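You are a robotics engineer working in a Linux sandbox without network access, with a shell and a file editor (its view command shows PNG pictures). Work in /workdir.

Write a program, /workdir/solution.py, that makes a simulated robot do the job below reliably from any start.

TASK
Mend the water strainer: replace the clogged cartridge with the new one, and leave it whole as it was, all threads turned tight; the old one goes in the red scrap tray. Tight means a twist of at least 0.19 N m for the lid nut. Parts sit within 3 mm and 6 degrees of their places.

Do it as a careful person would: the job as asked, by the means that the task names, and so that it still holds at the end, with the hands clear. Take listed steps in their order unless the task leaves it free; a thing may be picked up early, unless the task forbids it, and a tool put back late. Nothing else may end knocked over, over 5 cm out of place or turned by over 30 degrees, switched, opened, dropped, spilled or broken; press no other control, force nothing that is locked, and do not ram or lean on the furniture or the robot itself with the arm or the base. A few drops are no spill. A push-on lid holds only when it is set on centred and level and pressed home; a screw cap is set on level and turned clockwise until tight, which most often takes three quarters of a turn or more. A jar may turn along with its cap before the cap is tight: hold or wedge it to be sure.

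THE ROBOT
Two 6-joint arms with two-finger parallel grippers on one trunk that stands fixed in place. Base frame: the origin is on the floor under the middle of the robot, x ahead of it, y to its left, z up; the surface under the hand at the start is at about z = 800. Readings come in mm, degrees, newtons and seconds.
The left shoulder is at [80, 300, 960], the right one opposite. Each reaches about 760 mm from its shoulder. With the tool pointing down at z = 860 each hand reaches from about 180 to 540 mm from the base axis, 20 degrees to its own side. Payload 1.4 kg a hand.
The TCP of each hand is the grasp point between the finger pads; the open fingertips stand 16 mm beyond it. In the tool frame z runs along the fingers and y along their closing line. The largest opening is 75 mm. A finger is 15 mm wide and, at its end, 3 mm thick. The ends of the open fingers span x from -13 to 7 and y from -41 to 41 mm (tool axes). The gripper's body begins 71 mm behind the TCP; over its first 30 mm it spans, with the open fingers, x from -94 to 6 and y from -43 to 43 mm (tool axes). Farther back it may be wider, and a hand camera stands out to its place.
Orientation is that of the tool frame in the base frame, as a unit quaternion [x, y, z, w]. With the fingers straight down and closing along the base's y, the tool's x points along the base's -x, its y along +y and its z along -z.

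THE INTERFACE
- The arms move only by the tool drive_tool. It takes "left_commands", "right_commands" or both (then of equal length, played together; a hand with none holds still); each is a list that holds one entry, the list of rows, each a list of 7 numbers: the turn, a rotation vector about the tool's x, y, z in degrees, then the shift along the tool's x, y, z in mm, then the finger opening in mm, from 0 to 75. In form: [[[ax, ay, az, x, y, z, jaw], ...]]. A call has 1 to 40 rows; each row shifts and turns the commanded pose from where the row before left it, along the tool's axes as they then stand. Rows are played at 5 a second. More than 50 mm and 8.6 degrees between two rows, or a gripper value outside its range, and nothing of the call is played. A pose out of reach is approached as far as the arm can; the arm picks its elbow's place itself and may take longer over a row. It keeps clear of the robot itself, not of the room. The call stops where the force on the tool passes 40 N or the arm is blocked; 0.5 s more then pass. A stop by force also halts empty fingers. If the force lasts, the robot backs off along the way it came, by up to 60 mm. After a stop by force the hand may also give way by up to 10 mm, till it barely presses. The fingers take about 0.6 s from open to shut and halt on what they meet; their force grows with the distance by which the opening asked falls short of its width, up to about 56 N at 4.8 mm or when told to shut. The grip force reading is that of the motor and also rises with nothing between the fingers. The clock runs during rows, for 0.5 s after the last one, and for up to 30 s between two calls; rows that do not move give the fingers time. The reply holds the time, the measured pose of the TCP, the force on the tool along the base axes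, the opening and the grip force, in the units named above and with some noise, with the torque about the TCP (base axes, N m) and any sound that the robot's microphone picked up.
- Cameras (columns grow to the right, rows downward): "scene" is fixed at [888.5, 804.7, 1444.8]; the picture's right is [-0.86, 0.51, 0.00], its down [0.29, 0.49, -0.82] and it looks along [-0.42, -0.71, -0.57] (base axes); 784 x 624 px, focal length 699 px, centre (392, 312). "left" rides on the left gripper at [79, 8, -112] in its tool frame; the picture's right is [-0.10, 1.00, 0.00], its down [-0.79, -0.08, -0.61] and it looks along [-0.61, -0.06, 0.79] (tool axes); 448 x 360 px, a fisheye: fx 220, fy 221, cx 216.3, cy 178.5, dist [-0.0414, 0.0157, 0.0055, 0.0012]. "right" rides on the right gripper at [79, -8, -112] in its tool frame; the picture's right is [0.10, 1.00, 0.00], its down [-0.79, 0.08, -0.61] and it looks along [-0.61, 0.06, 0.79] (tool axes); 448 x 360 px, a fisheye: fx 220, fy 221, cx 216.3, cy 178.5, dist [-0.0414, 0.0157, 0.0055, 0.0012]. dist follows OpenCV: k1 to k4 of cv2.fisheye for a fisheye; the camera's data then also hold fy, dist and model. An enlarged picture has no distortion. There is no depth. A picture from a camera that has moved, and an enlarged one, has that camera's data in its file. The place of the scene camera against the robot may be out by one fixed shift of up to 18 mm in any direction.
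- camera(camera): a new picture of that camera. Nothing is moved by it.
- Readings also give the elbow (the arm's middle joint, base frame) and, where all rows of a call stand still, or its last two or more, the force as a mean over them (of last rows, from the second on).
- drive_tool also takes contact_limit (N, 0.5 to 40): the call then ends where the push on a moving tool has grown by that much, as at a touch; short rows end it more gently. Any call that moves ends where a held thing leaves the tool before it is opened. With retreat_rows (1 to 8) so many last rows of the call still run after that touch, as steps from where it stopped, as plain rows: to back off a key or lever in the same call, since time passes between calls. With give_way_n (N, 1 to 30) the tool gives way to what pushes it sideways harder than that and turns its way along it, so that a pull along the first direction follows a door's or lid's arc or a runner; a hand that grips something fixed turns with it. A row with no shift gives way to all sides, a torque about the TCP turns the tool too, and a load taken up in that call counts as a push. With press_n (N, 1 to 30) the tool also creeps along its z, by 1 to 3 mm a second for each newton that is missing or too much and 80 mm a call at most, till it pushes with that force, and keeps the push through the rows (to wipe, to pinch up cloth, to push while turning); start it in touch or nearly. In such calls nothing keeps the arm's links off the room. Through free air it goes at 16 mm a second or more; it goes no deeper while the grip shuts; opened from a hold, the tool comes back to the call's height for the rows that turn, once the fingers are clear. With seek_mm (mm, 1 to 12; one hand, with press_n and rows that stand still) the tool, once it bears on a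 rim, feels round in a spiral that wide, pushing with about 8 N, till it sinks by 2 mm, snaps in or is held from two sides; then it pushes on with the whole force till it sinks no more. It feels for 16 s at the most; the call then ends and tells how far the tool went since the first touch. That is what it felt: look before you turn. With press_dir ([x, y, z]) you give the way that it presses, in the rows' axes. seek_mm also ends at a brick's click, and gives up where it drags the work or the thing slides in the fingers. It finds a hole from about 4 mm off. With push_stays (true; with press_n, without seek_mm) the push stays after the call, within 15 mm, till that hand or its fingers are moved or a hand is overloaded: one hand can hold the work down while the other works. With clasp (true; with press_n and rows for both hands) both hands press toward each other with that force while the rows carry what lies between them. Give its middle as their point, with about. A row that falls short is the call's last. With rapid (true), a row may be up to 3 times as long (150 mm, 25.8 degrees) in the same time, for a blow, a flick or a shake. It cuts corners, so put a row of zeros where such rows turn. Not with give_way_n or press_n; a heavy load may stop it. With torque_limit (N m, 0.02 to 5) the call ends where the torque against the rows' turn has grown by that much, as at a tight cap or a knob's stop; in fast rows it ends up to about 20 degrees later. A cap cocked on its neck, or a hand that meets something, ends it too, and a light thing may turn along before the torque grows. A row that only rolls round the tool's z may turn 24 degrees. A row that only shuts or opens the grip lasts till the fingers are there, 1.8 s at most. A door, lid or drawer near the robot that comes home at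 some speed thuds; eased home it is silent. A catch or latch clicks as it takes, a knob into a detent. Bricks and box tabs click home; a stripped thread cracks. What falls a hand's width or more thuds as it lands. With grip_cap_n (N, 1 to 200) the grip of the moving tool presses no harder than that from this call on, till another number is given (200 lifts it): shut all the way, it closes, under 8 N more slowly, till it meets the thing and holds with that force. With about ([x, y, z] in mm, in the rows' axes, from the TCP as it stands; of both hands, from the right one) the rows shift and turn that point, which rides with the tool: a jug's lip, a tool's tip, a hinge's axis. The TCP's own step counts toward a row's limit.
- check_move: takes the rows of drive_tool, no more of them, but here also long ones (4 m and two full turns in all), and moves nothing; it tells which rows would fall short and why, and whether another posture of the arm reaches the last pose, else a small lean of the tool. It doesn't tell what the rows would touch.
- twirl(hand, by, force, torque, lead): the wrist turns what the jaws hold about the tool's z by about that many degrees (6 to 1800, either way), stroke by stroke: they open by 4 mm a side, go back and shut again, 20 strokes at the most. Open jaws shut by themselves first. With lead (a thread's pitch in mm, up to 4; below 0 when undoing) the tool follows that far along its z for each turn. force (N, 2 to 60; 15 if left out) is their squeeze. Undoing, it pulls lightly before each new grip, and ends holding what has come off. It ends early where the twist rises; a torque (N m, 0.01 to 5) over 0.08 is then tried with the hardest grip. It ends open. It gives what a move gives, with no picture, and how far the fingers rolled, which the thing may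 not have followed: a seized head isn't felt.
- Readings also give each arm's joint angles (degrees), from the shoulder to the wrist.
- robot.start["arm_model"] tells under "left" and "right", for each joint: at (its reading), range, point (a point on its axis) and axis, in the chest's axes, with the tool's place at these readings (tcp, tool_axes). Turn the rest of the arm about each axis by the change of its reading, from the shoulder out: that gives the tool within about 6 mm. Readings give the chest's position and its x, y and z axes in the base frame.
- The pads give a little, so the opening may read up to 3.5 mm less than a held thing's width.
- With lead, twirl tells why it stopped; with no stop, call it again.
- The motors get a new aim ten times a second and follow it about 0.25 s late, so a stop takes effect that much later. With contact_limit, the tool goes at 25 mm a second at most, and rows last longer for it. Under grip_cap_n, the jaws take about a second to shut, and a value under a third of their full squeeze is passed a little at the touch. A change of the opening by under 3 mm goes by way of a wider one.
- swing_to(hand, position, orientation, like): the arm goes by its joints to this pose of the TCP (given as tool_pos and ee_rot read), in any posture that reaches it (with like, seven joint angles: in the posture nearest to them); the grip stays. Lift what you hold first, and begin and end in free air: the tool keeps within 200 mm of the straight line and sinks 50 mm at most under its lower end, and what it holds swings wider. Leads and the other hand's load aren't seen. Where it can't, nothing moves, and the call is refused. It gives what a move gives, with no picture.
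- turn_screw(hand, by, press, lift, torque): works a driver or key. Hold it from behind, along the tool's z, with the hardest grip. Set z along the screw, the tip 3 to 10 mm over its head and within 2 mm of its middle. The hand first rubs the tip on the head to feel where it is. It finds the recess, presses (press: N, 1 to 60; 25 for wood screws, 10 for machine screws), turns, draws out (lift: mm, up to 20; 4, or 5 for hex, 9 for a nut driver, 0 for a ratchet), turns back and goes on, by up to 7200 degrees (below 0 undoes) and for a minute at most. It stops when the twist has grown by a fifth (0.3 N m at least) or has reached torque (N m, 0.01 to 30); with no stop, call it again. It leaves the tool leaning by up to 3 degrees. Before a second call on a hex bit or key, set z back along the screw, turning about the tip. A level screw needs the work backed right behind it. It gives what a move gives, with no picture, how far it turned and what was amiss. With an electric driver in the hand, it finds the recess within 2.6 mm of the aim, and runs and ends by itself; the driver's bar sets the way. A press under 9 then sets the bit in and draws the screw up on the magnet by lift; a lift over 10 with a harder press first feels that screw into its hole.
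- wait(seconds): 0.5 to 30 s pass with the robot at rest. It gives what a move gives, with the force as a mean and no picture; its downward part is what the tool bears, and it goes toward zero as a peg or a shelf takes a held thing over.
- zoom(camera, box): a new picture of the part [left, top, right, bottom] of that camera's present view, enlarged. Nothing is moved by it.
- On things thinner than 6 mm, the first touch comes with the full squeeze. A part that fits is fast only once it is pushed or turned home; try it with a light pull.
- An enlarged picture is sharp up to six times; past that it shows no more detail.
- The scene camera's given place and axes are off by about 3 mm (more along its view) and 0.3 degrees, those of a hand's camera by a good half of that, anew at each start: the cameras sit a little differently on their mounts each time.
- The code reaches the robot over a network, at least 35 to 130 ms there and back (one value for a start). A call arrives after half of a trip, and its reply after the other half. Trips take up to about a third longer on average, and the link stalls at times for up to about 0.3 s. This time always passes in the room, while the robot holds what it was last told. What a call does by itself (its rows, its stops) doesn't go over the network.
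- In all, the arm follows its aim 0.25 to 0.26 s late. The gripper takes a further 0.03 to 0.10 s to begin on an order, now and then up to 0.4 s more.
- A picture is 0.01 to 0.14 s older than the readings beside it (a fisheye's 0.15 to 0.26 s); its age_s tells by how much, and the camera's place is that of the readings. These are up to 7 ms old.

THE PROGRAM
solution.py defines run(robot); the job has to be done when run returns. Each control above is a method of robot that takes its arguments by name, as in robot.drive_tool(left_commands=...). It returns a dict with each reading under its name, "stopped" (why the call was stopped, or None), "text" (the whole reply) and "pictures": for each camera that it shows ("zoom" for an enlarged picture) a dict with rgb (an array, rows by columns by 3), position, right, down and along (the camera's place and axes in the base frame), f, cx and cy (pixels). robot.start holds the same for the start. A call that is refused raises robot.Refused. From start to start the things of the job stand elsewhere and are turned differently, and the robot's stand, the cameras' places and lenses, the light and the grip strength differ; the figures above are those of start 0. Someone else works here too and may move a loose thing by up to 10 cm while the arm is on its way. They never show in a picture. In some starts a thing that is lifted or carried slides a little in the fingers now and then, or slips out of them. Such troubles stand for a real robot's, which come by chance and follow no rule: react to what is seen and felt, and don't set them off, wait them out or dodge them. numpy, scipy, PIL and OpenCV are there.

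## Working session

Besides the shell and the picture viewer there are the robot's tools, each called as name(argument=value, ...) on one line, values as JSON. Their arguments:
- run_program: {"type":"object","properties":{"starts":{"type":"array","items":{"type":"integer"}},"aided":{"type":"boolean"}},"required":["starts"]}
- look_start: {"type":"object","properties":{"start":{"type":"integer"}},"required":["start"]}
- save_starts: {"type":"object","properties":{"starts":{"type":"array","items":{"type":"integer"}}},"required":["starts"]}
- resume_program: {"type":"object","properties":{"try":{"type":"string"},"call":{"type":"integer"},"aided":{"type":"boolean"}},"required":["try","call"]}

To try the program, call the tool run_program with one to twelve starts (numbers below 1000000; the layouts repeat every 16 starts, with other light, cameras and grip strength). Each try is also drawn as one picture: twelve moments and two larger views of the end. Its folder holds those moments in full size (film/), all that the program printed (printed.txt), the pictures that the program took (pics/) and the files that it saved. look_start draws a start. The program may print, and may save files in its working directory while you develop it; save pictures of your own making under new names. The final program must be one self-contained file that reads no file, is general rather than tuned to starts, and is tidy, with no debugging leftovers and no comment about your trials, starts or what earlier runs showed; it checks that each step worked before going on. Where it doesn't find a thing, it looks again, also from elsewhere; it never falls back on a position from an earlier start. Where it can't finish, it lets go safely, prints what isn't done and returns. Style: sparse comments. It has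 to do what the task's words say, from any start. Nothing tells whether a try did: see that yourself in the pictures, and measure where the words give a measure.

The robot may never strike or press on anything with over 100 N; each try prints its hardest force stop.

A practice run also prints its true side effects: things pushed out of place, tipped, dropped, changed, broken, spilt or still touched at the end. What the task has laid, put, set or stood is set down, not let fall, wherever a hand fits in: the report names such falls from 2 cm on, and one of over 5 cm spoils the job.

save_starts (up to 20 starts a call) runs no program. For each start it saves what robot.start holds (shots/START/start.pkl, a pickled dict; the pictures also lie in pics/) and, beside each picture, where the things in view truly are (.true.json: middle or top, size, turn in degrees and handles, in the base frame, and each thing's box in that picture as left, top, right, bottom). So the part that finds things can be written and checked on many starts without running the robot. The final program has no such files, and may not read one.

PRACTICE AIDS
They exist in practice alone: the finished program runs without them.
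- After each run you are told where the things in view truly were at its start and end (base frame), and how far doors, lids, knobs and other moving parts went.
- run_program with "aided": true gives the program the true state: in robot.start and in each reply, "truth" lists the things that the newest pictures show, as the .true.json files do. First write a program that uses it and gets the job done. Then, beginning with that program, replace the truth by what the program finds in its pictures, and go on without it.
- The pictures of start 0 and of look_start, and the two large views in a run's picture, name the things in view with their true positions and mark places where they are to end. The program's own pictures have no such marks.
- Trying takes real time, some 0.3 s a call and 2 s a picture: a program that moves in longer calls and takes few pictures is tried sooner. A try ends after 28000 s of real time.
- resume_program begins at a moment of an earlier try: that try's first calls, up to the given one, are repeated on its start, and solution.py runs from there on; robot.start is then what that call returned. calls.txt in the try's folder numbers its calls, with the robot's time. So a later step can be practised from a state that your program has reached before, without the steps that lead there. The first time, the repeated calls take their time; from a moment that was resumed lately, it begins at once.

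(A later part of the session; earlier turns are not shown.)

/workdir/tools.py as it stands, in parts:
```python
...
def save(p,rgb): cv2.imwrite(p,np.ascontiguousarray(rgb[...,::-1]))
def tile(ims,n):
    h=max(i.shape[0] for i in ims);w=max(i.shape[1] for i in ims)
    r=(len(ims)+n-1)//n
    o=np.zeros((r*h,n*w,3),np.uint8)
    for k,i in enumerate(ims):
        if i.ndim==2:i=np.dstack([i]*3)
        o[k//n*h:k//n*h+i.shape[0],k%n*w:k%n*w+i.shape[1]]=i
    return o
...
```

```bash
cd /workdir; for s in 313:90:119 301:100:172; do IFS=: read n a b <<< $s; echo == $n; awk -F'[][|]' -v a=$a -v b=$b '$2>=a && $2<=b' runs/030_start$n/out.txt | grep -v "SLOW\|sight" | cut -c1-175 | head -48; done
```

```text
== 313
[90|168] TROUBLE Trouble('let fall') let_fall:1886 < drop:1889 < g:1878 < both:1892
[90|168] LOST a nut [279.2 -22.6 878.2] lid nut [325, -9, 813] y-72 t90 | lid nut [312, 53, 858] y-29 t0 | lid nut [325, -9, 813] y-72 t90
[93|169] seek 0.83 [363.3  32.4 802.9] -29.9 1.8 ner body [361, 25, 830] y-29 t0
[93|169] choose right 10 21.1 4
[93|169] pick a nut 0 10 15
[95|173]    examine a nut 0 0.02 -0.01 -0.02 0.01 [ 0.2  2.5  0.1 -0.  -0.  -0. ] [279.3 -20.1 800.1] 21 lid nut [325, -9, 813] y-72 t90 | lid nut [312, 53, 858] y-29 t0 | lid
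[97|173]    examine a nut 45 0.38 0.51 0.47 0.47 [  7.3 -11.3  -0.9   0.   -0.  140.8] [324.8  -6.3 799.1] 141 lid nut [325, -9, 813] y-72 t90 | lid nut [312, 53, 858] y-29 t0
[98|173]    examine a nut 90 0.26 0.23 0.28 0.19 [ -0.1  -0.8  -0.2   0.1  -0.1 -73.5] [199.9 -88.3 799.8] -73 lid nut [325, -9, 813] y-72 t90 | lid nut [312, 53, 858] y-29 t0
[99|173]    examine a nut 90 0.30 0.48 0.53 0.33 [  7.9  18.8  -0.8  -0.    0.1 106.7] [325.4  -6.2 799.2] 107 lid nut [325, -9, 813] y-72 t90 | lid nut [312, 53, 858] y-29 t0
[100|173]    MOVING [-0.8 -0.5 -0.2] [   0.    -1.1    0.2   79.    -7.9 -112.1]
[100|173]    examine a nut 90 0.29 0.38 0.38 0.27 [-13.2   6.2  -0.5  -0.1  -0.1 105.8] [334.3  -3.8 799.5] 106 lid nut [325, -9, 813] y-72 t90 | lid nut [312, 53, 858] y-29 t
[101|173]    MOVING [-1.  -0.6 -0.3] [   0.    -1.1    0.2   79.    -7.9 -112.2]
[101|173]    examine a nut 45 0.26 0.39 0.28 0.26 [  1.9   7.9   0.7  -0.1   0.  155.8] [326.9 100.4 800.7] 156 lid nut [325, -9, 813] y-72 t90 | lid nut [312, 53, 858] y-29 t
[102|173]    MOVING [-1.1 -0.7 -0.3] [   0.    -1.     0.1   79.    -7.9 -112.2]
[102|173]    examine a nut 45 0.18 0.29 0.27 0.22 [  6.5  13.6   0.3  -0.1  -0.1 143.2] [284.   68.6 800.3] 143 lid nut [325, -9, 813] y-72 t90 | lid nut [312, 53, 858] y-29 t
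[102|173] FOUND a nut 90 [325.4  -6.2 799.2] 107 lid nut [325, -9, 813] y-72 t90 | lid nut [312, 53, 858] y-29 t0 | lid nut [325, -9, 813] y-72 t90
[102|173] choose right 10 36.6 3
[102|173] pick a nut 90 10 -31
[104|195]    examine a nut 90 0.43 0.45 0.59 0.42 [-0.5 -0.7 -0.4 -0.   0.2  1.3] [324.9  -6.9 799.6] 108 lid nut [325, -9, 813] y-72 t90 | lid nut [312, 53, 858] y-29 t0 | li
[106|200]    examine a nut 90 0.40 0.46 0.61 0.43 [-0.3  0.8 -1.3 -0.1  0.2 -0.1] [324.6  -6.  798.7] 108 lid nut [325, -9, 813] y-72 t90 | lid nut [312, 53, 858] y-29 t0 | li
[108|205]    examine a nut 90 0.67 [-0.6 -0.4 -2.3 -0.1  0.2  0.1] [324.1  -6.5 797.7] 108
[108|205]    settle [  1.2  -0.4 -42.3]
[108|205] TROUBLE Trouble('the fingers do not get round the part') settle_on:1332 < pick:1410 < fetch:1429 < both:1892
[112|208]    MOVING [-0.1 -0.2 -0.8] [   0.    -1.     0.1   79.    -7.9 -112.2]
[112|208] seek 0.87 [357.5  28.  800.6] -29.4 1.2 ner body [361, 25, 830] y-29 t0
[112|208] choose right 10 36.8 3
[112|208] pick a nut 90 10 -30
[114|211]    examine a nut 90 0.42 0.45 0.61 0.42 [-0.   0.4 -1.4 -0.   0.1  0.1] [324.   -6.1 798.6] 108 lid nut [325, -9, 813] y-72 t90 | lid nut [312, 53, 858] y-29 t0 | li
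[116|216]    examine a nut 90 0.39 0.46 0.62 0.43 [ 0.2 -0.2 -1.3 -0.1  0.2 -0.2] [324.2  -6.3 798.7] 108 lid nut [325, -9, 813] y-72 t90 | lid nut [312, 53, 858] y-29 t0 | li
[118|220]    examine a nut 90 0.65 [-0.6 -0.1 -2.2 -0.1  0.2  0.2] [323.6  -6.4 797.8] 108
[118|220]    settle [  2.3   3.2 -41. ]
[118|220] TROUBLE Trouble('the fingers do not get round the part') settle_on:1332 < pick:1410 < fetch:1429 < both:1892
== 301
[100|170] TROUBLE Trouble('let fall') let_fall:1886 < drop:1889 < g:1878 < both:1892
[100|170] LOST a nut [341.6  -6.5 878.4] lid nut [293, -46, 813] y-116 t90 | lid nut [500, 126, 858] y-120 t0 | lid nut [293, -46, 813] y-116 t90
[103|171] seek 0.93 [476.3  64.3 800.5] -121.0 0.7 ner body [472, 77, 830] y-120 t0
[103|171] choose left 10 17.0 4
[103|171] pick a nut 0 10 0
[105|175]    examine a nut 0 0.01 0.01 0.01 0.02 [ 1.7 -2.6  0.1  0.   0.  -0. ] [343.3  -9.1 800.1] -89 lid nut [293, -46, 813] y-116 t90 | lid nut [500, 126, 858] y-120 t0 |
[107|175]    examine a nut 90 0.39 0.41 0.45 0.39 [  -0.    -3.8    0.5   -0.1    0.2 -111.4] [287.5 -51.3 800.5] -111 lid nut [293, -46, 813] y-116 t90 | lid nut [500, 126, 8
[108|175]    examine a nut 45 0.19 0.31 0.21 0.16 [ -1.9  -3.6  -0.1   0.6  -0.1 -10.4] [363.1 -68.6 799.9] -10 lid nut [293, -46, 813] y-116 t90 | lid nut [500, 126, 858] y-1
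[109|175]    MOVING [-0.5  1.4 -1. ] [   0.4   -0.2   -0.3   78.8    7.7 -112.6]
[109|175]    examine a nut 0 0.27 0.20 0.23 0.27 [13.4 -4.8  0.6  0.1  0.1 -0. ] [425.9   0.2 800.6] 0 lid nut [293, -46, 813] y-116 t90 | lid nut [500, 126, 858] y-120 t0 | l
[110|175]    MOVING [-0.4  1.6 -1. ] [   0.4   -0.2   -0.3   78.8    7.7 -112.7]
[110|175]    examine a nut 45 0.37 0.41 0.40 0.39 [-14.    4.7   0.3  -0.   -0.1 -18.8] [293.5 -50.3 800.3] -19 lid nut [293, -46, 813] y-116 t90 | lid nut [500, 126, 858] y-1
[111|175]    MOVING [-0.5  1.7 -1.1] [   0.5   -0.2   -0.3   78.7    7.7 -112.7]
[111|175]    examine a nut 45 0.15 0.26 0.18 0.14 [-1.9 -4.   0.1  0.5 -0.1 -9.1] [330.6 -64.  800.1] -9 lid nut [293, -46, 813] y-116 t90 | lid nut [500, 126, 858] y-120 t0 |
[112|175]    MOVING [-0.5  1.8 -1.1] [   0.5   -0.2   -0.4   78.7    7.6 -112.7]
[112|175]    examine a nut 45 0.18 0.31 0.30 0.19 [-1.6 -4.8 -0.7  0.8 -0.2 -9.6] [405.9 -74.8 799.3] -10 lid nut [293, -46, 813] y-116 t90 | lid nut [500, 126, 858] y-120 t0 
[113|175]    MOVING [-0.5  1.9 -1.1] [   0.5   -0.2   -0.4   78.7    7.6 -112.8]
[113|175]    examine a nut 90 0.00 -0.05 0.32 0.00 [ 3.6 -0.7  0.8  0.1  0.   2.4] [478.6 109.3 850.8] 2 lid nut [293, -46, 813] y-116 t90 | lid nut [500, 126, 858] y-120 t0 |
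[117|198]    examine a nut 90 0.37 0.58 0.60 0.30 [   4.1   -2.8    1.4   -0.3    1.  -117.2] [286.6 -50.3 801.4] -117 lid nut [293, -46, 813] y-116 t90 | lid nut [500, 126, 8
[118|198]    examine a nut 90 0.13 0.18 0.19 0.15 [  1.5   1.7  -0.2   0.    0.1 143.9] [356.5 -60.8 799.8] 144 lid nut [293, -46, 813] y-116 t90 | lid nut [500, 126, 858] y-1
[119|198]    examine a nut 180 0.20 0.25 0.26 0.26 [-10.9  -3.7  -0.7  -0.    0.    0. ] [304.1 -61.2 799.3] 0 lid nut [293, -46, 813] y-116 t90 | lid nut [500, 126, 858] y-12
[120|198]    examine a nut 0 0.15 0.17 0.16 0.08 [19.  -5.3  1.8 -0.1 -0.1 -0. ] [416.5   4.7 801.8] 0 lid nut [293, -46, 813] y-116 t90 | lid nut [500, 126, 858] y-120 t0 | l
[121|198]    MOVING [ 0.7 -0.3  0.7] [   0.4   -0.2   -0.6   78.7    7.7 -113. ]
[121|198]    examine a nut 90 0.14 0.18 0.21 0.16 [ -1.1  -4.6  -0.2   0.   -0.  -68.2] [208.9  57.9 799.8] -68 lid nut [293, -46, 813] y-116 t90 | lid nut [500, 126, 858] y-1
[122|198]    MOVING [ 0.7 -0.3  0.8] [   0.4   -0.2   -0.7   78.7    7.7 -113. ]
[122|198]    examine a nut 90 0.16 0.34 0.37 0.17 [ -4.6  -7.2  -0.1  -0.    0.2 158.6] [442.9  15.3 799.9] 159 lid nut [293, -46, 813] y-116 t90 | lid nut [500, 126, 858] y-1
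[122|198] FOUND a nut 90 [286.6 -50.3 801.4] -117 lid nut [293, -46, 813] y-116 t90 | lid nut [500, 126, 858] y-120 t0 | lid nut [293, -46, 813] y-116 t90
[122|198] choose right 10 38.2 3
[123|216] pick a nut 90 10 -75
[125|220]    examine a nut 90 0.44 0.44 0.59 0.45 [-2.8  1.1  1.6  0.5  1.   0.2] [283.8 -49.2 801.6] -117 lid nut [293, -46, 813] y-116 t90 | lid nut [500, 126, 858] y-120 t0
[127|224]    examine a nut 90 0.46 0.53 0.67 0.48 [0.4 1.  1.4 0.4 0.8 0.2] [284.2 -48.2 801.4] -117 lid nut [293, -46, 813] y-116 t90 | lid nut [500, 126, 858] y-120 t0 | lid
[129|229]    examine a nut 90 0.76 [-0.   0.2  0.7  0.4  0.8  0.1] [284.2 -48.  800.7] -117
[129|229]    settle [-0.2  2.  -6.8]
[134|239]    nudge [-5.7 -5.2  0. ] [-0.5 -2.8 -0.4  0.1 -1.7 -0.6] [7.9 6.7 7. ] [-14.   -7.9  -5.6]
[135|239]    examine a nut 90 0.77 [-0.4  0.5  0.7  0.4  0.8  0. ] [283.8 -47.5 800.7] -117
[135|239]    settle [-0.4  2.  -6.5]
[140|249]    nudge [-5.9 -6.7  0. ] [ 0.3 -1.9 -1.2  1.2 -1.1  0.3] [7.9 6.7 7. ] [-16.5 -10.4  -5.6]
[141|249]    examine a nut 90 0.77 [-0.3  0.1  0.6  0.4  0.8  0.1] [283.5 -47.4 800.6] -117
[141|249]    settle [-0.7  2.3 -6.3]
[144|252]    examine a nut 90 0.76 [ 1.3 -1.   0.1  0.4  0.8 -0.5] [284.7 -48.4 800.1] -117
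[144|252]    settle [ 4.   2.  -6.8]
[149|262]    nudge [-12.2   9.6   0. ] [-0.2 -3.2  0.   0.4  2.5 -0.3] [7.9 9.5 7. ] [-16.5 -10.4  -5.6]
[150|262]    examine a nut 90 0.75 [-0.8  0.4  0.5  0.5  0.9 -0.3] [283.9 -47.9 800.5] -117
[150|262]    settle [ 3.8  2.  -6.4]
[155|271]    nudge [-12.2   6.5   0. ] [-1.  -3.2 -0.1 -0.1  0.7 -2.4] [ 7.9 12.   7. ] [-16.5 -10.4  -5.6]
[156|271]    examine a nut 90 0.76 [-0.1  0.2  0.2  0.4  0.8  0.4] [283.8 -47.8 800.2] -117
[156|271]    settle [ 3.8  2.1 -6.6]
[159|274]    examine a nut 90 0.77 [-0.   0.4  0.5  0.4  0.7  0.5] [283.8 -47.3 800.5] -116
```

```bash
cd /workdir; grep -n "PINCH =" -B2 -A12 src/*.py | cut -c1-170; python3 - <<'E'
import glob,cv2
from tools import *
ims=[]
for n,c in [(313,[104,108]),(301,[125,129]),(304,None),(311,None),(302,None),(300,None)]:
    d='/workdir/runs/030_start%d'%n
    if c is None:
        L=open(d+'/out.txt').read().split('\n')
        continue
    for k in c:
        f=glob.glob(d+'/dbg/*_%d_ex.jpg'%k)[0];ims.append(cv2.resize(cv2.imread(f)[...,::-1],(380,380)))
save('v/a.png',tile(ims,4))
E
for s in 304:89:145 311:108:166; do IFS=: read n a b <<< $s; echo == $n; awk -F'[][|]' -v a=$a -v b=$b '$2>=a && $2<=b' runs/030_start$n/out.txt | grep -v "SLOW\|sight\|MOVING\|nudge" | cut -c1-150 | tail -22; done
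```

```text
src/a_geom.py-72-
src/a_geom.py-73-
src/a_geom.py:74:PINCH = np.array([0, 0, 10.0])
src/a_geom.py-75-
src/a_geom.py-76-
src/a_geom.py-77-def hand_pose(point, yaw, lean):
src/a_geom.py-78-    """Fingers down at `point`, their tips leaning toward the heading `yaw`."""
src/a_geom.py-79-    R = yawed(yaw) @ rot([0, -lean, 0]) @ np.diag([-1.0, 1, -1])
src/a_geom.py-80-    return pose(np.asarray(point, float) - R @ PINCH, R)
src/a_geom.py-81-
src/a_geom.py-82-
src/a_geom.py-83-inv = np.linalg.inv
src/a_geom.py-84-
src/a_geom.py-85-
src/a_geom.py-86-class Chain:
== 304
[102|169] pick a nut 45 10 -5
[104|192]    examine a nut 45 0.49 0.55 0.42 0.41 [  0.2   0.5   0.9  -0.1  -0.3 -11. ] [ 322.7 -274.6  800.9] -100 lid nut [318, -275, 814] y24 t131 
[106|197]    examine a nut 45 0.45 0.59 0.46 0.35 [ 2.   0.3 -1.1 -0.   0.1 15.6] [ 324.7 -274.3  798.9] -85 lid nut [318, -275, 814] y24 t131 | lid n
[108|202]    examine a nut 45 0.68 [-0.8  1.2  0.6 -0.1 -0.1 -8.8] [ 323.9 -273.   800.6] -94
[108|202]    settle [ 3.5  1.7 -4.6]
[114|211]    examine a nut 45 0.56 [ 0.7 -0.4 -1.3 -0.  -0.  -1.1] [ 324.7 -273.4  798.7] -95
[114|211]    settle [ 4.8  1.7 -6.3]
[120|221]    examine a nut 45 0.56 [ 0.2  0.6 -1.4 -0.  -0.  -0.5] [ 324.9 -272.8  798.6] -95
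[120|221]    settle [ 5.3  1.6 -6.2]
[123|224]    examine a nut 45 0.74 [-1.1 -0.3  0.6  0.   0.  -0.3] [ 323.8 -273.1  800.6] -95
[123|224]    settle [-4.4 -1.  -5.2]
[129|233]    examine a nut 45 0.74 [-0.7 -0.4  0.7 -0.  -0.1 -1.7] [ 323.2 -273.5  800.7] -97
[129|233]    settle [-4.8 -0.8 -4.7]
[135|243]    examine a nut 45 0.74 [-0.1 -0.5  0.3  0.   0.   4.7] [ 323.1 -274.   800.3] -92
[135|243]    settle [-4.1 -1.  -4.9]
[138|246]    examine a nut 45 0.71 [ 0.5  0.4  1.  -0.   0.  -3.1] [ 323.6 -273.6  801. ] -96
[138|246]    settle [ 6.1 -0.2  1.8]
[140|248]    examine a nut 45 0.76 [ 0.6 -0.2  0.6 -0.1  0.   1.7] [ 324.2 -273.8  800.6] -94
[140|248]    settle [ 6.6 -0.3  1.6]
[142|250]    examine a nut 45 0.76 [-0.4 -0.   0.9  0.   0.  -3. ] [ 323.8 -273.8  800.9] -97
[142|250]    settle [ 6.2 -0.4  1.9]
[143|251] TROUBLE Trouble('the fingers do not get round the part') settle_on:1332 < pick:1410 < fetch:1429 < both:1892
== 311
[116|184] pick a nut 0 10 -15
[118|193]    examine a nut 0 0.79 0.40 0.40 0.62 [-1.   0.6  1.8  0.2 -0.4  0. ] [378.8 -40.7 801.8] -0 lid nut [389, -42, 808] y-34 t0 | lid nut [413
[120|198]    examine a nut 0 0.79 0.46 0.40 0.62 [ 1.7  1.  -0.1 -0.  -0.4  0. ] [380.5 -39.7 799.9] -0 lid nut [389, -42, 808] y-34 t0 | lid nut [413
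[122|202]    examine a nut 0 0.68 [ 0.7  0.4 -1.  -0.  -0.2 -0. ] [381.2 -39.3 799. ] -0
[122|202]    settle [ 0.8 -0.2 -4.9]
[127|210]    examine a nut 0 0.68 [-0.6  0.  -1.7 -0.1 -0.2 -0. ] [380.6 -39.3 798.3] -0
[127|210]    settle [ 0.9 -0.2 -4.5]
[132|218]    examine a nut 0 0.67 [ 0.2 -0.4 -1.6 -0.1 -0.2 -0. ] [380.8 -39.7 798.4] -0
[132|218]    settle [ 1.6 -0.4 -4. ]
[135|221]    examine a nut 0 0.67 [-0.2  1.  -1.3 -0.1 -0.2 -0. ] [380.6 -38.7 798.7] -0
[135|221]    settle [ 0.5 -0.7 -5.1]
[141|230]    examine a nut 0 0.69 [-0.1  0.4 -1.4 -0.1 -0.1 -0. ] [380.6 -38.4 798.6] -0
[141|230]    settle [ 1.5 -0.5 -4.7]
[147|240]    examine a nut 0 0.68 [ 0.3 -0.  -1.1 -0.2 -0.2 -0. ] [380.9 -38.4 798.9] 0
[147|240]    settle [ 1.7 -0.7 -4.5]
[150|242]    examine a nut 0 0.68 [-0.5  0.  -1.3 -0.1 -0.2 -0. ] [380.3 -38.4 798.7] 0
[150|242]    settle [-1.  -1.1 -5.9]
[155|250]    examine a nut 0 0.69 [-0.2 -0.3 -1.8 -0.1 -0.2 -0. ] [380.2 -38.7 798.2] 0
[155|250]    settle [-0.8 -1.2 -5.6]
[160|258]    examine a nut 0 0.69 [-0.4 -0.  -1.8 -0.1 -0.2 -0. ] [379.7 -38.7 798.2] 0
[160|258]    settle [-0.8 -0.7 -5.7]
[164|266] TROUBLE Trouble('the fingers do not get round the part') settle_on:1332 < pick:1410 < fetch:1429 < both:1892
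```

View /workdir/v/a.png

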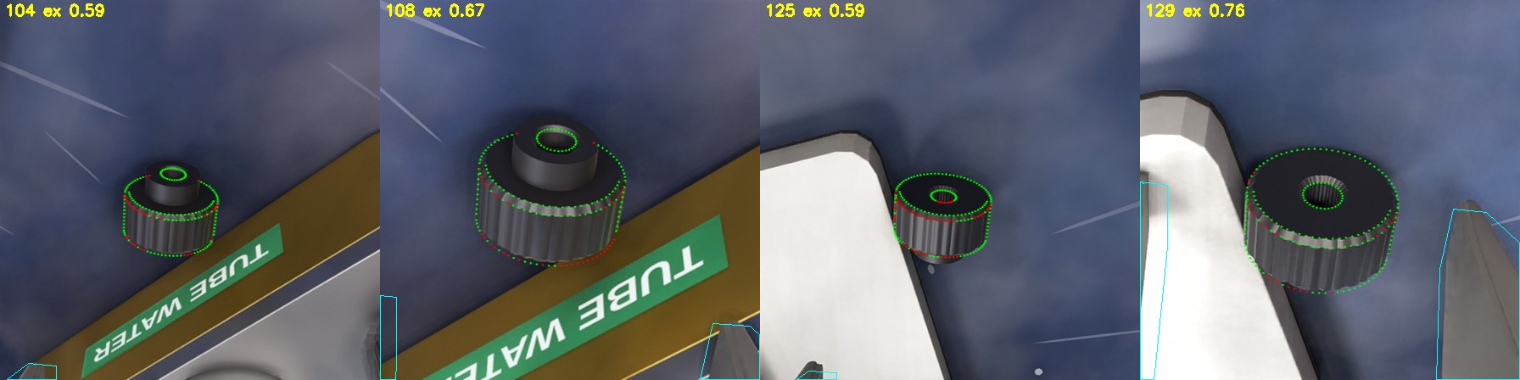

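```bash
cd /workdir; python3 - <<'E'
import glob,cv2
from tools import *
ims=[]
for n,c in [(304,[104,108]),(311,[118,122]),(302,None),(300,None)]:
    d='/workdir/runs/030_start%d'%n
    if c is None: continue
    for k in c:
        f=glob.glob(d+'/dbg/*_%d_ex.jpg'%k)[0];ims.append(cv2.resize(cv2.imread(f)[...,::-1],(380,380)))
save('v/a.png',tile(ims,4))
E
grep "pick a nut\|TROUBLE\|settle" runs/030_start311/out.txt | awk -F'[][|]' '$2>=160 && $2<=252' | cut -c1-90 | awk '/pick|TROUBLE/ || prev ~ /pick/ {print} {prev=$0}'; for s in 302:91:170 300:127:200; do IFS=: read n a b <<< $s; echo == $n; awk -F'[][|]' -v a=$a -v b=$b '$2>=a && $2<=b' runs/030_start$n/out.txt | grep -v "SLOW\|sight\|MOVING\|nudge" | cut -c1-135 | head -42; done
```

```text
[164|266] TROUBLE Trouble('the fingers do not get round the part') settle_on:1332 < pick:1
[168|270] pick a nut 0 10 -60
[174|282]    settle [ -1.3  -0.9 -24.5]
[174|282] TROUBLE Trouble('the fingers do not get round the part') settle_on:1332 < pick:1
[178|286] pick a nut 0 10 0
[184|298]    settle [  1.9   1.2 -12.1]
[208|328] TROUBLE Trouble('the fingers do not get round the part') settle_on:1332 < pick:1
[212|331] pick a nut 0 10 45
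[218|344]    settle [  3.4   5.3 -18.2]
[218|344] TROUBLE Trouble('the fingers do not get round the part') settle_on:1332 < pick:1
[222|347] pick a nut 0 10 -0
[228|360]    settle [ 2.6  3.3 -9.1]
[251|387] TROUBLE Trouble('the fingers do not get round the part') settle_on:1332 < pick:1
== 302
[91|162] TROUBLE Trouble('let fall') let_fall:1886 < drop:1889 < g:1878 < both:1892
[91|162] LOST a nut [422.3 -83.  873.6] lid nut [424, -26, 808] y-175 t180 | lid nut [392, 60, 858] y-107 t0 | lid nut [424, -26, 808] 
[96|166] seek 0.87 [358.9   4.5 800. ] -106.6 0.6 ner body [375, 6, 830] y-107 t0
[96|166] choose right 10 31.6 4
[96|166] pick a nut 0 10 0
[98|170]    examine a nut 0 0.03 -0.04 0.01 0.01 [12.2 -2.7  0.5  0.   0.  -0. ] [434.5 -85.7 800.5] -10 lid nut [424, -26, 808] y-175 
[100|170]    examine a nut 90 0.20 0.18 0.35 0.20 [-2.8 -2.2 -0.3  0.   0.  38.4] [342.2 -82.2 799.7] 38 lid nut [424, -26, 808] y-175 
[101|170]    examine a nut 180 0.61 0.47 0.46 0.71 [ 7.4  9.4 -1.4  0.3 -0.1 -0. ] [402.4 -28.1 798.6] -0 lid nut [424, -26, 808] y-175
[101|170] FOUND a nut 180 [402.4 -28.1 798.6] -0 lid nut [424, -26, 808] y-175 t180 | lid nut [392, 60, 858] y-107 t0 | lid nut [424, -
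[101|170] choose right 10 29.0 3
[101|170] pick a nut 180 10 -45
[103|180]    examine a nut 180 0.47 0.32 0.39 0.56 [-1.7  1.5  0.1 -0.1 -0.4 -0. ] [400.7 -26.5 800.1] 0 lid nut [424, -26, 808] y-175 
[105|185]    examine a nut 180 0.25 0.24 0.37 0.36 [-0.8  0.2  0.9 -0.2 -0.5 -0. ] [399.9 -26.3 800.9] 0 lid nut [424, -26, 808] y-175 
[107|185]    examine a nut 90 0.26 0.19 0.35 0.22 [ -3.2   0.3  -0.9  -0.1   0.  -17. ] [391.8 -22.2 799.1] -17 lid nut [424, -26, 808]
[108|185]    examine a nut 45 0.30 0.43 0.30 0.26 [  5.6   7.5  -1.   -0.1  -0.1 136.1] [398.1  92.5 799. ] 136 lid nut [424, -26, 808]
[109|185]    examine a nut 90 0.22 0.23 0.36 0.25 [  11.3   -0.1    0.9   -0.    -0.1 -159.6] [436.3  39.9 800.9] -160 lid nut [424, -2
[110|185]    examine a nut 45 0.24 0.29 0.23 0.24 [ 1.4 -4.7  0.1 -0.  -0.  37.5] [346.4 -89.7 800.1] 37 lid nut [424, -26, 808] y-175 
[111|185]    examine a nut 45 0.20 0.35 0.24 0.16 [ -4.6  -4.3   1.3  -0.6   0.  -17. ] [ 427.9 -176.8  801.3] -17 lid nut [424, -26, 8
[112|185]    examine a nut 45 0.17 0.37 0.17 0.19 [ -7.9 -10.4   0.3   0.2  -0.1 -12.3] [ 369.6 -170.4  800.3] -12 lid nut [424, -26, 8
[113|185]    examine a nut 90 0.00 -0.05 0.28 0.00 [  2.1   3.4   1.4   0.2  -0.1 -74.6] [357.1  40.9 851.4] -75 lid nut [424, -26, 808
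[114|185]    examine a nut 180 0.24 0.22 0.26 0.25 [ 6.5 -0.6 -2.6 -0.2  0.2 -0. ] [361.5 -28.1 847.4] -0 lid nut [424, -26, 808] y-175
[115|185]    examine a nut 90 0.11 0.16 0.28 0.11 [  1.3  -5.5   2.1   0.1  -0.  -17.1] [366.3 -55.5 852.1] -17 lid nut [424, -26, 808]
[120|216]    examine a nut 90 0.17 0.27 0.28 0.18 [   6.7    7.1    0.7   -0.    -0.  -172.7] [321.7 -65.4 800.7] -173 lid nut [424, -2
[121|216]    examine a nut 90 0.38 0.36 0.39 0.35 [   8.4    5.7    0.4   -0.    -0.1 -149.7] [413.4  93.2 800.4] -150 lid nut [424, -2
[122|216]    examine a nut 90 0.19 0.25 0.36 0.16 [ 5.6 16.6  1.1 -0.4 -0.1 14.2] [358.1 -63.4 801.1] 14 lid nut [424, -26, 808] y-175 
[123|216]    examine a nut 90 0.20 0.21 0.25 0.20 [   9.9   14.1    0.8    0.    -0.4 -148.5] [419.9  11.6 800.8] -148 lid nut [424, -2
[124|216]    examine a nut 90 0.15 0.20 0.23 0.15 [   4.     0.8    0.2   -0.1    0.1 -131.9] [324.   23.3 800.2] -132 lid nut [424, -2
[125|216]    examine a nut 45 0.37 0.41 0.35 0.37 [ -8.8  -9.4  -0.9   0.   -0.  134.5] [416.2  98.1 799.1] 134 lid nut [424, -26, 808]
[126|216]    examine a nut 180 0.00 -0.05 -0.05 0.00 [14.3 16.9  7.   0.2  0.2 -0. ] [369.3  56.9 857. ] 0 lid nut [424, -26, 808] y-17
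[130|237]    examine a nut 180 0.33 0.38 0.33 0.36 [12.4 17.6  3.2 -0.1 -0.1 -0. ] [419.9 130.1 803.2] 0 lid nut [424, -26, 808] y-175 
[131|237]    examine a nut 45 0.19 0.26 0.24 0.19 [  6.8  -7.3  -0.3   0.1   0.  129.6] [426.8  22.7 799.7] 130 lid nut [424, -26, 808]
[132|237]    examine a nut 180 0.45 0.32 0.48 0.54 [16.7 24.9  1.1  0.1 -0.  -0. ] [401.7 -30.1 801.1] -0 lid nut [424, -26, 808] y-175
[133|237]    examine a nut 45 0.19 0.31 0.29 0.18 [  5.8  11.4   0.7  -0.   -0.2 163.1] [320.8 -61.1 800.7] 163 lid nut [424, -26, 808]
[134|237]    examine a nut 180 0.22 0.22 0.22 0.23 [ 10.2 -13.6  -0.2   0.1  -0.1   0. ] [420.2 -16.1 799.8] -0 lid nut [424, -26, 808]
[135|237]    examine a nut 180 0.27 0.28 0.31 0.30 [-9.6  9.3  0.  -0.2  0.  -0. ] [342.9 -65.7 800. ] -0 lid nut [424, -26, 808] y-175
[136|237]    examine a nut 180 0.00 -0.05 -0.05 0.00 [13.7 20.   4.5  0.4  0.4 -0. ] [371.2  57.5 854.5] 0 lid nut [424, -26, 808] y-17
[137|237]    examine a nut 90 0.20 0.20 0.28 0.21 [ 3.6 -0.2  3.3 -0.3 -0.1 39.9] [371.1 -30.2 853.3] 40 lid nut [424, -26, 808] y-175 
[137|237] FOUND a nut 180 [401.7 -30.1 801.1] -0 lid nut [424, -26, 808] y-175 t180 | lid nut [392, 60, 858] y-107 t0 | lid nut [424, -
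[137|237] choose right 10 29.2 3
[137|237] pick a nut 180 10 -45
[139|260]    examine a nut 180 0.46 0.32 0.39 0.55 [-0.3  5.2  0.7  0.  -0.6  0. ] [401.4 -24.9 800.7] -0 lid nut [424, -26, 808] y-175
[141|265]    examine a nut 180 0.22 0.24 0.31 0.34 [-0.3  0.1  1.4 -0.1 -0.6 -0. ] [401.1 -24.9 801.4] 0 lid nut [424, -26, 808] y-175 
== 300
[127|213] TROUBLE Trouble('let fall') let_fall:1886 < drop:1889 < g:1878 < both:1892
[127|213] LOST a nut [300.2 -47.3 878.1] lid nut [365, 6, 808] y53 t180 | lid nut [501, 63, 858] y-124 t0 | lid nut [365, 6, 808] y53 t
[130|214] seek 0.89 [452.5  24.5 799.6] -124.2 0.5 ner body [470, 17, 830] y-124 t0
[130|214] choose right 10 23.1 4
[130|214] pick a nut 0 10 15
[132|217]    examine a nut 0 0.08 0.07 0.08 0.08 [ 0.5 -6.4 -0.2  0.  -0.  -0. ] [300.7 -53.6 799.8] 57 lid nut [365, 6, 808] y53 t180 
[134|217]    examine a nut 180 0.73 0.59 0.46 0.82 [ 6.4 12.7 -0.3  0.5  0.  -0. ] [343.9  10.2 799.7] 0 lid nut [365, 6, 808] y53 t180
[134|217] FOUND a nut 180 [343.9  10.2 799.7] 0 lid nut [365, 6, 808] y53 t180 | lid nut [501, 63, 858] y-124 t0 | lid nut [365, 6, 808
[134|217] choose right 10 32.9 3
[134|217] pick a nut 180 10 -0
[136|224]    examine a nut 180 0.75 0.49 0.47 0.80 [-0.8 -0.3  0.   0.6 -0.3 -0. ] [343.  10. 800.] -0 lid nut [365, 6, 808] y53 t180 |
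[138|230]    examine a nut 180 0.73 0.50 0.44 0.82 [ 1.5  0.2 -1.5  0.5 -0.1 -0. ] [344.5  10.2 798.5] -0 lid nut [365, 6, 808] y53 t18
[140|234]    examine a nut 180 0.76 [ 0.3  0.2 -2.1  0.5 -0.2  0. ] [344.8  10.4 797.9] -0
[140|234]    settle [ 0.2 -0.6 -1.6]
[141|236] grasp a nut 23.6 [-0.7 -0.7 -0.1]
[142|238] spot a nut 180 [ 362.5 -415. ] 0 True
[144|243] spot a nut 180 [ 362.5 -415. ] 0 True
[145|246] set [ 359.4 -415.2  801.5] [ 362.5 -415.   800. ] [-0.1 -0.7  4.6]
[150|252]    examine a nut 180 0.70 0.49 0.47 0.74 [-0.3  2.4  3.2 -0.3 -0.8 -0. ] [ 359.1 -412.7  803.2] -21 lid nut [383, -414, 808] 
[150|252] choose right 10 48.1 3
[150|252] pick a nut 180 10 -0
[152|256]    examine a nut 180 0.70 0.49 0.48 0.74 [ 0.  -0.3  3.7 -0.3 -0.8 -0. ] [ 359.2 -413.   803.7] -21 lid nut [383, -414, 808] 
[154|260]    examine a nut 180 0.75 0.54 0.52 0.82 [ 0.4 -0.2  1.8 -0.2 -0.7 -0. ] [ 359.5 -413.2  801.8] -21 lid nut [383, -414, 808] 
[156|264]    examine a nut 180 0.78 [ 1.  -0.5  0.8 -0.1 -0.8 -0. ] [ 360.6 -413.7  800.8] -21
[156|264]    settle [ 2.3 -0.4 -1.7]
[158|266]    examine a nut 180 0.79 [-0.7  0.1  1.4 -0.2 -0.8  0. ] [ 359.9 -413.6  801.4] -21
[158|266]    settle [-0.5  0.5 -1.3]
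[159|268] grasp a nut 23.5 [-1.1  0.3  0.3]
[160|270] spot a nut 180 [ 362.5 -415. ] 0 True
[162|271] spot a nut 180 [ 362.5 -415. ] 0 True
[163|275] set [ 360.2 -413.7  800.9] [ 362.5 -415.   800. ] [-0.6 -0.3  5. ]
[168|280]    examine a nut 180 0.71 0.49 0.47 0.74 [-1.2  1.1  3.3 -0.3 -0.8 -0. ] [ 359.  -412.7  803.3] -21 lid nut [383, -414, 808] 
[168|280] choose right 10 48.1 3
[168|280] pick a nut 180 10 -0
[170|284]    examine a nut 180 0.71 0.49 0.48 0.74 [ 0.2  0.3  3.7 -0.3 -0.8 -0. ] [ 359.2 -412.4  803.7] -21 lid nut [383, -414, 808] 
[172|288]    examine a nut 180 0.74 0.55 0.50 0.82 [ 0.3 -0.3  1.9 -0.2 -0.7 -0. ] [ 359.6 -412.7  801.9] -21 lid nut [383, -414, 808] 
[174|293]    examine a nut 180 0.80 [ 0.4 -0.5  0.9 -0.1 -0.8  0. ] [ 360.  -413.3  800.9] -21
[174|293]    settle [-0.8  0.4 -1.9]
[175|294] grasp a nut 23.6 [-0.2 -0.6  0.8]
[176|297] spot a nut 180 [ 362.5 -415. ] 0 True
[178|298] spot a nut 180 [ 362.5 -415. ] 0 True
[179|302] set [ 360.1 -413.3  800.5] [ 362.5 -415.   800. ] [-0.2 -0.4  3.2]
```

View /workdir/v/a.png

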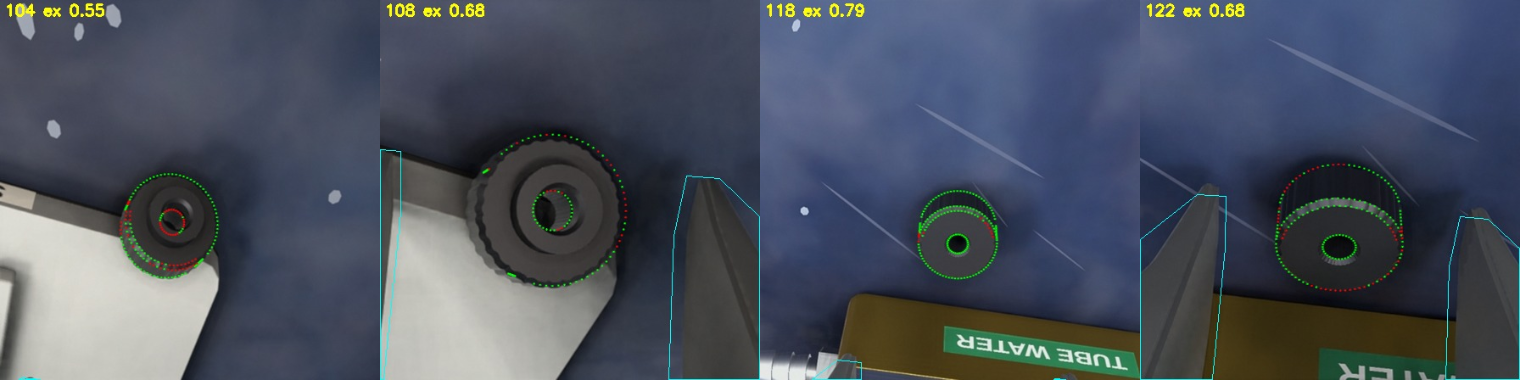

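```bash
cd /workdir; for f in runs/02[579]_*/out.txt runs/030_*/out.txt; do grep -B1 " gate " $f | grep -v "^--" | cut -c1-100 | paste - - | sed "s|^|$(basename $(dirname $f)) |" | cut -c1-200; done; grep -n "def distance_from" -A6 src/b_vision.py; grep -n "def cover_fingers" -A14 src/b_vision.py; grep -n "^FINGER" -A4 src/*.py; cat src/e_x7.py; wc -l mock.py
```

```text
025_start60 [12|16]    sight 0.88 [-14.4 -13.1 -16.6  -2.4   2.2  -0.1] [0.2 0.  1.1] [ 462.1   31.3 -123.5]	[12|16]    gate [-14.4 -13.1 -16.6  -2.4   2.2  -0. ] 653.9613658772984
025_start60 [20|23]    sight 0.79 [ 4.4 -3.7  9.2  0.   0.1  0.1] [ 0.2 -0.1  1.1] [ 454.5   26.3 -124.8]	[20|23]    gate [ 4.4 -3.7  9.2  0.   0.1  0.1] 30.191522013685386
025_start61 [11|16]    sight 0.82 [ -9.4 -10.  -12.8  -1.6   2.   -0.3] [ 0.2 -0.1  0.5] [ 459.7   85.2 -118.1]	[11|16]    gate [ -9.4 -10.  -12.8  -1.6   2.   -0.3] 329.0308538534259
027_start61 [11|16]    sight 0.83 [-4.1 -5.3 -6.9 -0.8  1.2 -0.2] [ 0.1 -0.1  0.3] [ 458.    83.7 -118.2]	[11|16]    gate [-4.1 -5.3 -6.9 -0.8  1.2 -0.2] 76.17586298946286
029_start124 [14|25]    sight 0.82 [-13.1 -11.6 -14.1  -2.1   1.9  -0. ] [0.2 0.1 0.9] [ 461.5   29.2 -123.8]	[14|25]    gate [-13.1 -11.6 -14.1  -2.1   1.9   0. ] 513.3196617874129
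029_start204 [12|16]    sight 0.82 [ -9.4  -8.6 -10.8  -1.7   1.5  -0.1] [0.1 0.  0.9] [ 463.1   31.  -123.1]	[12|16]    gate [ -9.4  -8.6 -10.8  -1.7   1.5  -0.1] 266.04996322432885
029_start204 [20|22]    sight 0.76 [ 5.7 -4.9 14.9 -0.1 -0.1  0. ] [0.3 0.1 0.9] [ 458.3   28.5 -124.5]	[20|22]    gate [ 5.7 -4.9 14.9 -0.1 -0.1  0. ] 63.249311390251215
029_start205 [11|16]    sight 0.86 [-6.1 -6.5 -9.6 -1.1  1.4 -0.1] [ 0.2 -0.1  0.6] [ 460.9   85.3 -118.1]	[11|16]    gate [-6.1 -6.5 -9.6 -1.1  1.4 -0.1] 157.0819908175945
029_start210 [364|526]    sight 0.96 [-2.7 -2.3 -9.  -0.6  0.7  0.2] [-2.   1.8 -0.4] [ 434.7  -17.6 -125.7]	[364|526]    gate [-2.7 -2.3 -9.  -0.6  0.7  0.2] 67.22335854043273
029_start210 [366|528]    sight 0.96 [ 2.1  1.5  9.3  0.6 -0.7 -0.1] [-2.   1.8 -0.4] [ 434.6  -17.7 -125.6]	[366|528]    gate [ 2.1  1.5  9.3  0.6 -0.7 -0.1] 56.723378993102
030_start300 [13|17]    sight 0.85 [ -8.5  -8.  -12.1  -1.6   1.    0.1] [0.2 0.1 0.8] [ 462.2   27.9 -123.2]	[13|17]    gate [ -8.5  -8.  -12.1  -1.6   1.    0.1] 281.8523547057697
030_start301 [11|16]    sight 0.87 [-4.6 -4.8 -6.5 -0.7  1.1 -0.2] [ 0.2 -0.1  0.4] [ 461.7   83.6 -118. ]	[11|16]    gate [-4.6 -4.8 -6.5 -0.7  1.1 -0.2] 78.87967947817279
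030_start311 [279|425] seek 0.86 [434.9  47.3 773.7] -72.0 5.0 ner body [432, 11, 830] y-70 t0	[279|425]    gate [ 11.2  34.  -26.3   4.7   1.8  -2.4] 30.348429960753137
421:def distance_from(T, size, points=GRID):
422-    """How far points on the bench lie from a thing's footprint."""
423-    return np.linalg.norm(np.maximum(np.abs((points - T[:2, 3]) @ yawed(yaw_of(T))[:2, :2]) - size[:2], 0), axis=-1)
424-
425-
426-def nut_guesses(view, last, level):
427-    return [raised(upright(p), level) for p in round_tops(view, last, level + 15, 12, LIGHT, -1)]
53:    def cover_fingers(self, T, jaw):
54-        sections = [(17, (-7, 5), (-1.5, 4)), (-20, (-25, 8), (-1.5, 14)), (-60, (-70, 9), (-1.5, 34))]
55-        for s in (-1, 1):
56-            self.cover(carry(T, [[x, s * (jaw / 2 + y), z] for z, xs, ys in sections for x in xs for y in ys]))
57-        self.cover(carry(T, [[x, y, z] for x in (-90, -40, 8) for y in (-72, -36, 0, 36, 72) for z in (-62, -150)]))
58-
59-    def plan(self, height):
60-        """The colour layers laid out over the bench at this height, and which cells are in sight."""
61-        u = self.project(np.dstack([GRID, np.full(GRID.shape[:2], TABLE + height)]))
62-        return [sample(layer, u) for layer in self.layers], self.shows(u)
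63-
64-    def colour(self, points):
65-        u = self.project(points)
66-        u = u[self.shows(u)]
67-        return np.array([np.median(sample(layer, u)) if len(u) else np.nan for layer in self.layers])

def dev_steps(job, steps):
    rng = np.random.default_rng(int(abs(job.right.read[0, 3]) * 100))
    nut, new, lid, old = job.nuts[0], job.new, job.lid, job.old
    gone = set()
    def state(part): return tr({new: 'new c', lid: 'r lid', old: 'clog'}.get(part, 'nuts'))
    def once(f):
        def g():
            if not done: done.append(1); f()
        done = []
        return g
    def let_fall(part, most):
        arm = job.arm
        T = job.free_spot(part, arm, job.bare); p = arm.pinch if T is None else np.r_[T[:2, 3], arm.pinch[2]]
        job.travel(hand_pose(p, arm.heading(p) + rng.uniform(-50, 50), rng.uniform(most / 2, most)))
        arm.rest(70, 3); arm.rest(rows=5)
        raise Trouble('let fall')
    def trial(part, most):
        def drop():
            job.fetch(part, job.stations(part)); let_fall(part, most)
        drop = once(drop)
        def both():
            drop(); job.fetch(part, job.stations(part)); job.park(); job.find(part)
        def f():
            if part in gone: return
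            t = NOW[0]; trouble = job.attempt(both, 6)
            log('FAILED' if trouble else 'RESTORED', part.name, part.tilt, '%.0f s' % (NOW[0] - t), state(part))
            if trouble: gone.add(part); job.leave(); job.use(job.right)
        return ('drop ' + part.name, f)
    def drop_old():
        job.lift_out(old, 54, [pose(job.over_tray(z)) for z in (3, 55)]); let_fall(old, 45)
    drop_old = once(drop_old)
    def scrap(): drop_old(); job.scrap_old()
    return (steps[:3] + [trial(nut, 55) for _ in range(3)] + [trial(new, 45)] + steps[3:5] + [trial(lid, 35)] +
            [('scrap', scrap)])
127 mock.py
```

```bash
cd /workdir; sed -n 286,300p src/d_job.py | cut -c1-150; grep -n "def guesses" -A14 src/d_job.py | cut -c1-150; cat src/dev.py | cut -c1-200
```

```text
    def guesses(self, part, overview):
        """The likeliest places of the part in a whole picture: on the bench, and after a fall on the strainer."""
        yield from part.guesses(overview, part.T, 0)[:8 if part.upset else 4]
        if part.upset and part not in (self.old, self.new):
            for T in part.guesses(overview, part.T, LID_TOP if self.lid.fitted else BODY_TOP):
                if distance_from(self.strainer.T, STRAINER[:2], T[:2, 3]) < part.size[1]:
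                    yield T

    def taken(self, part, T):
        """Whether another nut is known to be at this place."""
        others = [self.seat(nut) if nut.fitted else nut.T for nut in self.nuts if nut is not part]
        return part is not self.lid and any(S is not None and np.linalg.norm(gap(T, S)[:2]) < 20 for S in others)

    def spot(self, part, overview):
        fits = []
286:    def guesses(self, part, overview):
287-        """The likeliest places of the part in a whole picture: on the bench, and after a fall on the strainer."""
288-        yield from part.guesses(overview, part.T, 0)[:8 if part.upset else 4]
289-        if part.upset and part not in (self.old, self.new):
290-            for T in part.guesses(overview, part.T, LID_TOP if self.lid.fitted else BODY_TOP):
291-                if distance_from(self.strainer.T, STRAINER[:2], T[:2, 3]) < part.size[1]:
292-                    yield T
293-
294-    def taken(self, part, T):
295-        """Whether another nut is known to be at this place."""
296-        others = [self.seat(nut) if nut.fitted else nut.T for nut in self.nuts if nut is not part]
297-        return part is not self.lid and any(S is not None and np.linalg.norm(gap(T, S)[:2]) < 20 for S in others)
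298-
299-    def spot(self, part, overview):
300-        fits = []

# ---- development hooks
import pickle, os, time
np.set_printoptions(linewidth=200, suppress=True, precision=1)
_out = open('out.txt', 'w', buffering=1); _n = [0]; CALLS = [0]; TRUTH = {}; NOW = [0]
def log(*a): print('[%d|%.0f]' % (CALLS[0], NOW[0]), *a, file=_out)
def shot(tag, view, *fits):
    im = view.rgb.copy()
    cs, _ = cv2.findContours(view.mask, cv2.RETR_LIST, cv2.CHAIN_APPROX_SIMPLE); cv2.drawContours(im, cs, -1, (0, 255, 255), 1)
    for f in fits:
        for u, h in zip(f.u, f.hits):
            if np.abs(u).max() < 3000: cv2.circle(im, (int(u[0] * 16 - 8), int(u[1] * 16 - 8)), 9, (0, 255, 0) if h > .4 else (255, 0, 0), -1, cv2.LINE_AA, 4)
    cv2.putText(im, '%d %s ' % (CALLS[0], tag) + ' '.join('%.2f' % f.score for f in fits), (5, 18), 0, .6, (255, 255, 0), 2)
    os.makedirs('dbg', exist_ok=True); _n[0] += 1
    cv2.imwrite('dbg/%03d_%d_%s.jpg' % (_n[0], CALLS[0], tag), im[..., ::-1], [cv2.IMWRITE_JPEG_QUALITY, 92])
    d = {k: v for k, v in view.__dict__.items() if k != 'layers'}
    pickle.dump((d, [f.T for f in fits], dict(TRUTH)), open('dbg/%03d_%d_%s.pkl' % (_n[0], CALLS[0], tag), 'wb'))
class Spy:
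    def __init__(s, robot): s._r = robot; s.start = robot.start; s.Refused = robot.Refused; s.note(robot.start)
    def note(s, r):
        NOW[0] = r.get('t', NOW[0])
        if 'truth' in r:
            nuts = [o for o in r['truth'] if o['name'] == 'lid nut']
            TRUTH.update({o['name']: o for o in r['truth']}); TRUTH['nuts'] = nuts
    def __getattr__(s, name):
        def call(**k):
            r = getattr(s._r, name)(**k); CALLS[0] += 1; s.note(r)
            for l in r.get('text', '').split('\n'):
                if any(w in l for w in ('sound', 'thud', 'crack', 'click')): log('SOUND', l[:150])
            return r
        return call
def tr(*names):
    out = []
    for n in names:
        for o in (TRUTH.get('nuts', []) if n == 'nuts' else [TRUTH[k] for k in TRUTH if n in k and k != 'nuts' and 'centre' in TRUTH[k]]):
            out.append('%s %s y%d t%d' % (o['name'][-8:], [int(v) for v in o['centre']], o.get('yaw', 0), o.get('tilt', 0)))
    return ' | '.join(out)
import traceback
def tb(): return ' < '.join('%s:%d' % (f.name, f.lineno) for f in traceback.extract_tb(__import__('sys').exc_info()[2])[:0:-1])
def nut_truth(job, nut):
    c = job.seat(nut)[:3, 3]; n = TRUTH.get('nuts')
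    if not n: return ''
    o = min(n, key=lambda o: np.hypot(*(o['centre'][:2] - c[:2]))); return '%s y%d t%d' % ([int(v) for v in o['centre']], o['yaw'], o['tilt'])
def barepic(job, bare, T, part):
    im = np.dstack([bare * 120] * 3).astype(np.uint8)
    im[distance_from(job.strainer.T, (100, 26)) <= 0] = (0, 200, 255)
    for o in job.parts:
        if o.T is not None: im[distance_from(o.T, o.size) <= 0] = (255, 255, 255)
    im[distance_from(T, part.size) <= 0] = (0, 255, 0)
    os.makedirs('dbg', exist_ok=True); _n[0] += 1; cv2.imwrite('dbg/%03d_%d_map.jpg' % (_n[0], CALLS[0]), im[::-1, ::-1])
_notes = open('notes.pkl', 'wb')
def note(arm, q0, aims, t0, options):
    who = [f.name for f in traceback.extract_stack()[-6:-2]]
    pickle.dump(dict(call=CALLS[0], t0=t0, t=NOW[0], side=arm.side, q0=q0, aims=np.array(aims), q=arm.q, force=arm.force, torque=arm.torque, width=arm.width, jaw=arm.jaw, options=options, who=who, up=
```

```bash
cd /workdir; cp -r src src_v30; cat ed.py; grep -n "def facing" -A24 src/d_job.py | grep DEV; grep -n "def pick" -A52 src/d_job.py | grep DEV; grep -n "def tipping" -A8 src/d_job.py; grep -n "def turning_spot" -A16 src/d_job.py; grep -n "def holds" -A3 src/d_job.py; grep -n "part.width\|nut.width\|held.width" src/d_job.py | cut -c1-140
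```

```text
def edit(path, *pairs):
    s = open('/workdir/src/' + path).read()
    for old, new in zip(pairs[::2], pairs[1::2]):
        if isinstance(old, tuple):
            a = s.index(old[0]); old = s[a:s.index(old[1], a + 1)] if old[1] else s[a:]
        assert s.count(old) == 1, (s.count(old), old)
        s = s.replace(old, new)
    open('/workdir/src/' + path, 'w').write(s)
502-            log('pick', part.name, part.tilt, lean, '%.0f' % wrap(yaw - arm.heading(part.T[:3, 3])))  # DEV
471:    def tipping(self, part, T, skyline):
472-        """The hand heading from which a fallen part at T can be gripped for a quarter turn, or None."""
473-        point = carry(T, [0, 0, part.pinch])
474-        yaws = self.arm.heading(point) + np.array([0, 25, -25, 50, -50]) if part.round else [yaw_of(T) + 90]
475-        return next((yaw for yaw in yaws if self.can_lean(hand_pose(point, yaw, TIP), skyline) and
476-                     self.finger_room(part, point, yaw) > 8), None)
477-
478-    def pick(self, part, later):
479-        """Picks the part up as it lies, if possible with an arm that also reaches its later poses."""
608:    def turning_spot(self, part, clear):
609-        """A pose at which the hand can lay a fallen part down, and if possible grip it for its next quarter turn."""
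610-        points, clear, skyline = GRID[::5, ::5].reshape(-1, 2), clear[::5, ::5].ravel(), self.skyline(part)
611-        worth = np.minimum(clear, 55) - .04 * np.linalg.norm(points - self.on_strainer(0, 0)[:2], axis=1)
612-        points = [points[k] for k in np.argsort(-worth) if clear[k] > part.size[1] + self.margin + 6]
613-        for ahead in (part.tilt > 20, False):
614-            for turn in sorted(range(-180, 180, 10), key=abs):
615-                for point in points[::1 + len(points) // 80]:
616-                    T = upright(point, self.arm.heading(point) - 90 + turn)
617-                    if (self.can_lean(self.carrying(T[:3, 3], yaw_of(T)), skyline) and
618-                            not (ahead and self.tipping(part, T, skyline) is None)):
619-                        log('spot', part.name, part.tilt, T[:2, 3], turn, ahead)  # DEV
620-                        return T
621-
622-    def park(self):
623-        """Sets the held part down on a bare piece of bench."""
624-        arm, part = self.arm, self.held
334:    def holds(self, part):
335-        return abs(self.arm.width - part.width) < 4
336-
337-    def check_hold(self):
335:        return abs(self.arm.width - part.width) < 4
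369:        return point[:2] + np.outer((-1, 1), yawed(yaw)[:2, 1]) * (part.width / 2 + 18)
503:            self.travel(target(max(LEVEL - part.T[2, 3], part.size[2] + 30)), jaw=part.width + 26)
567:        self.arm.rest(part.width + 18, 2)
```

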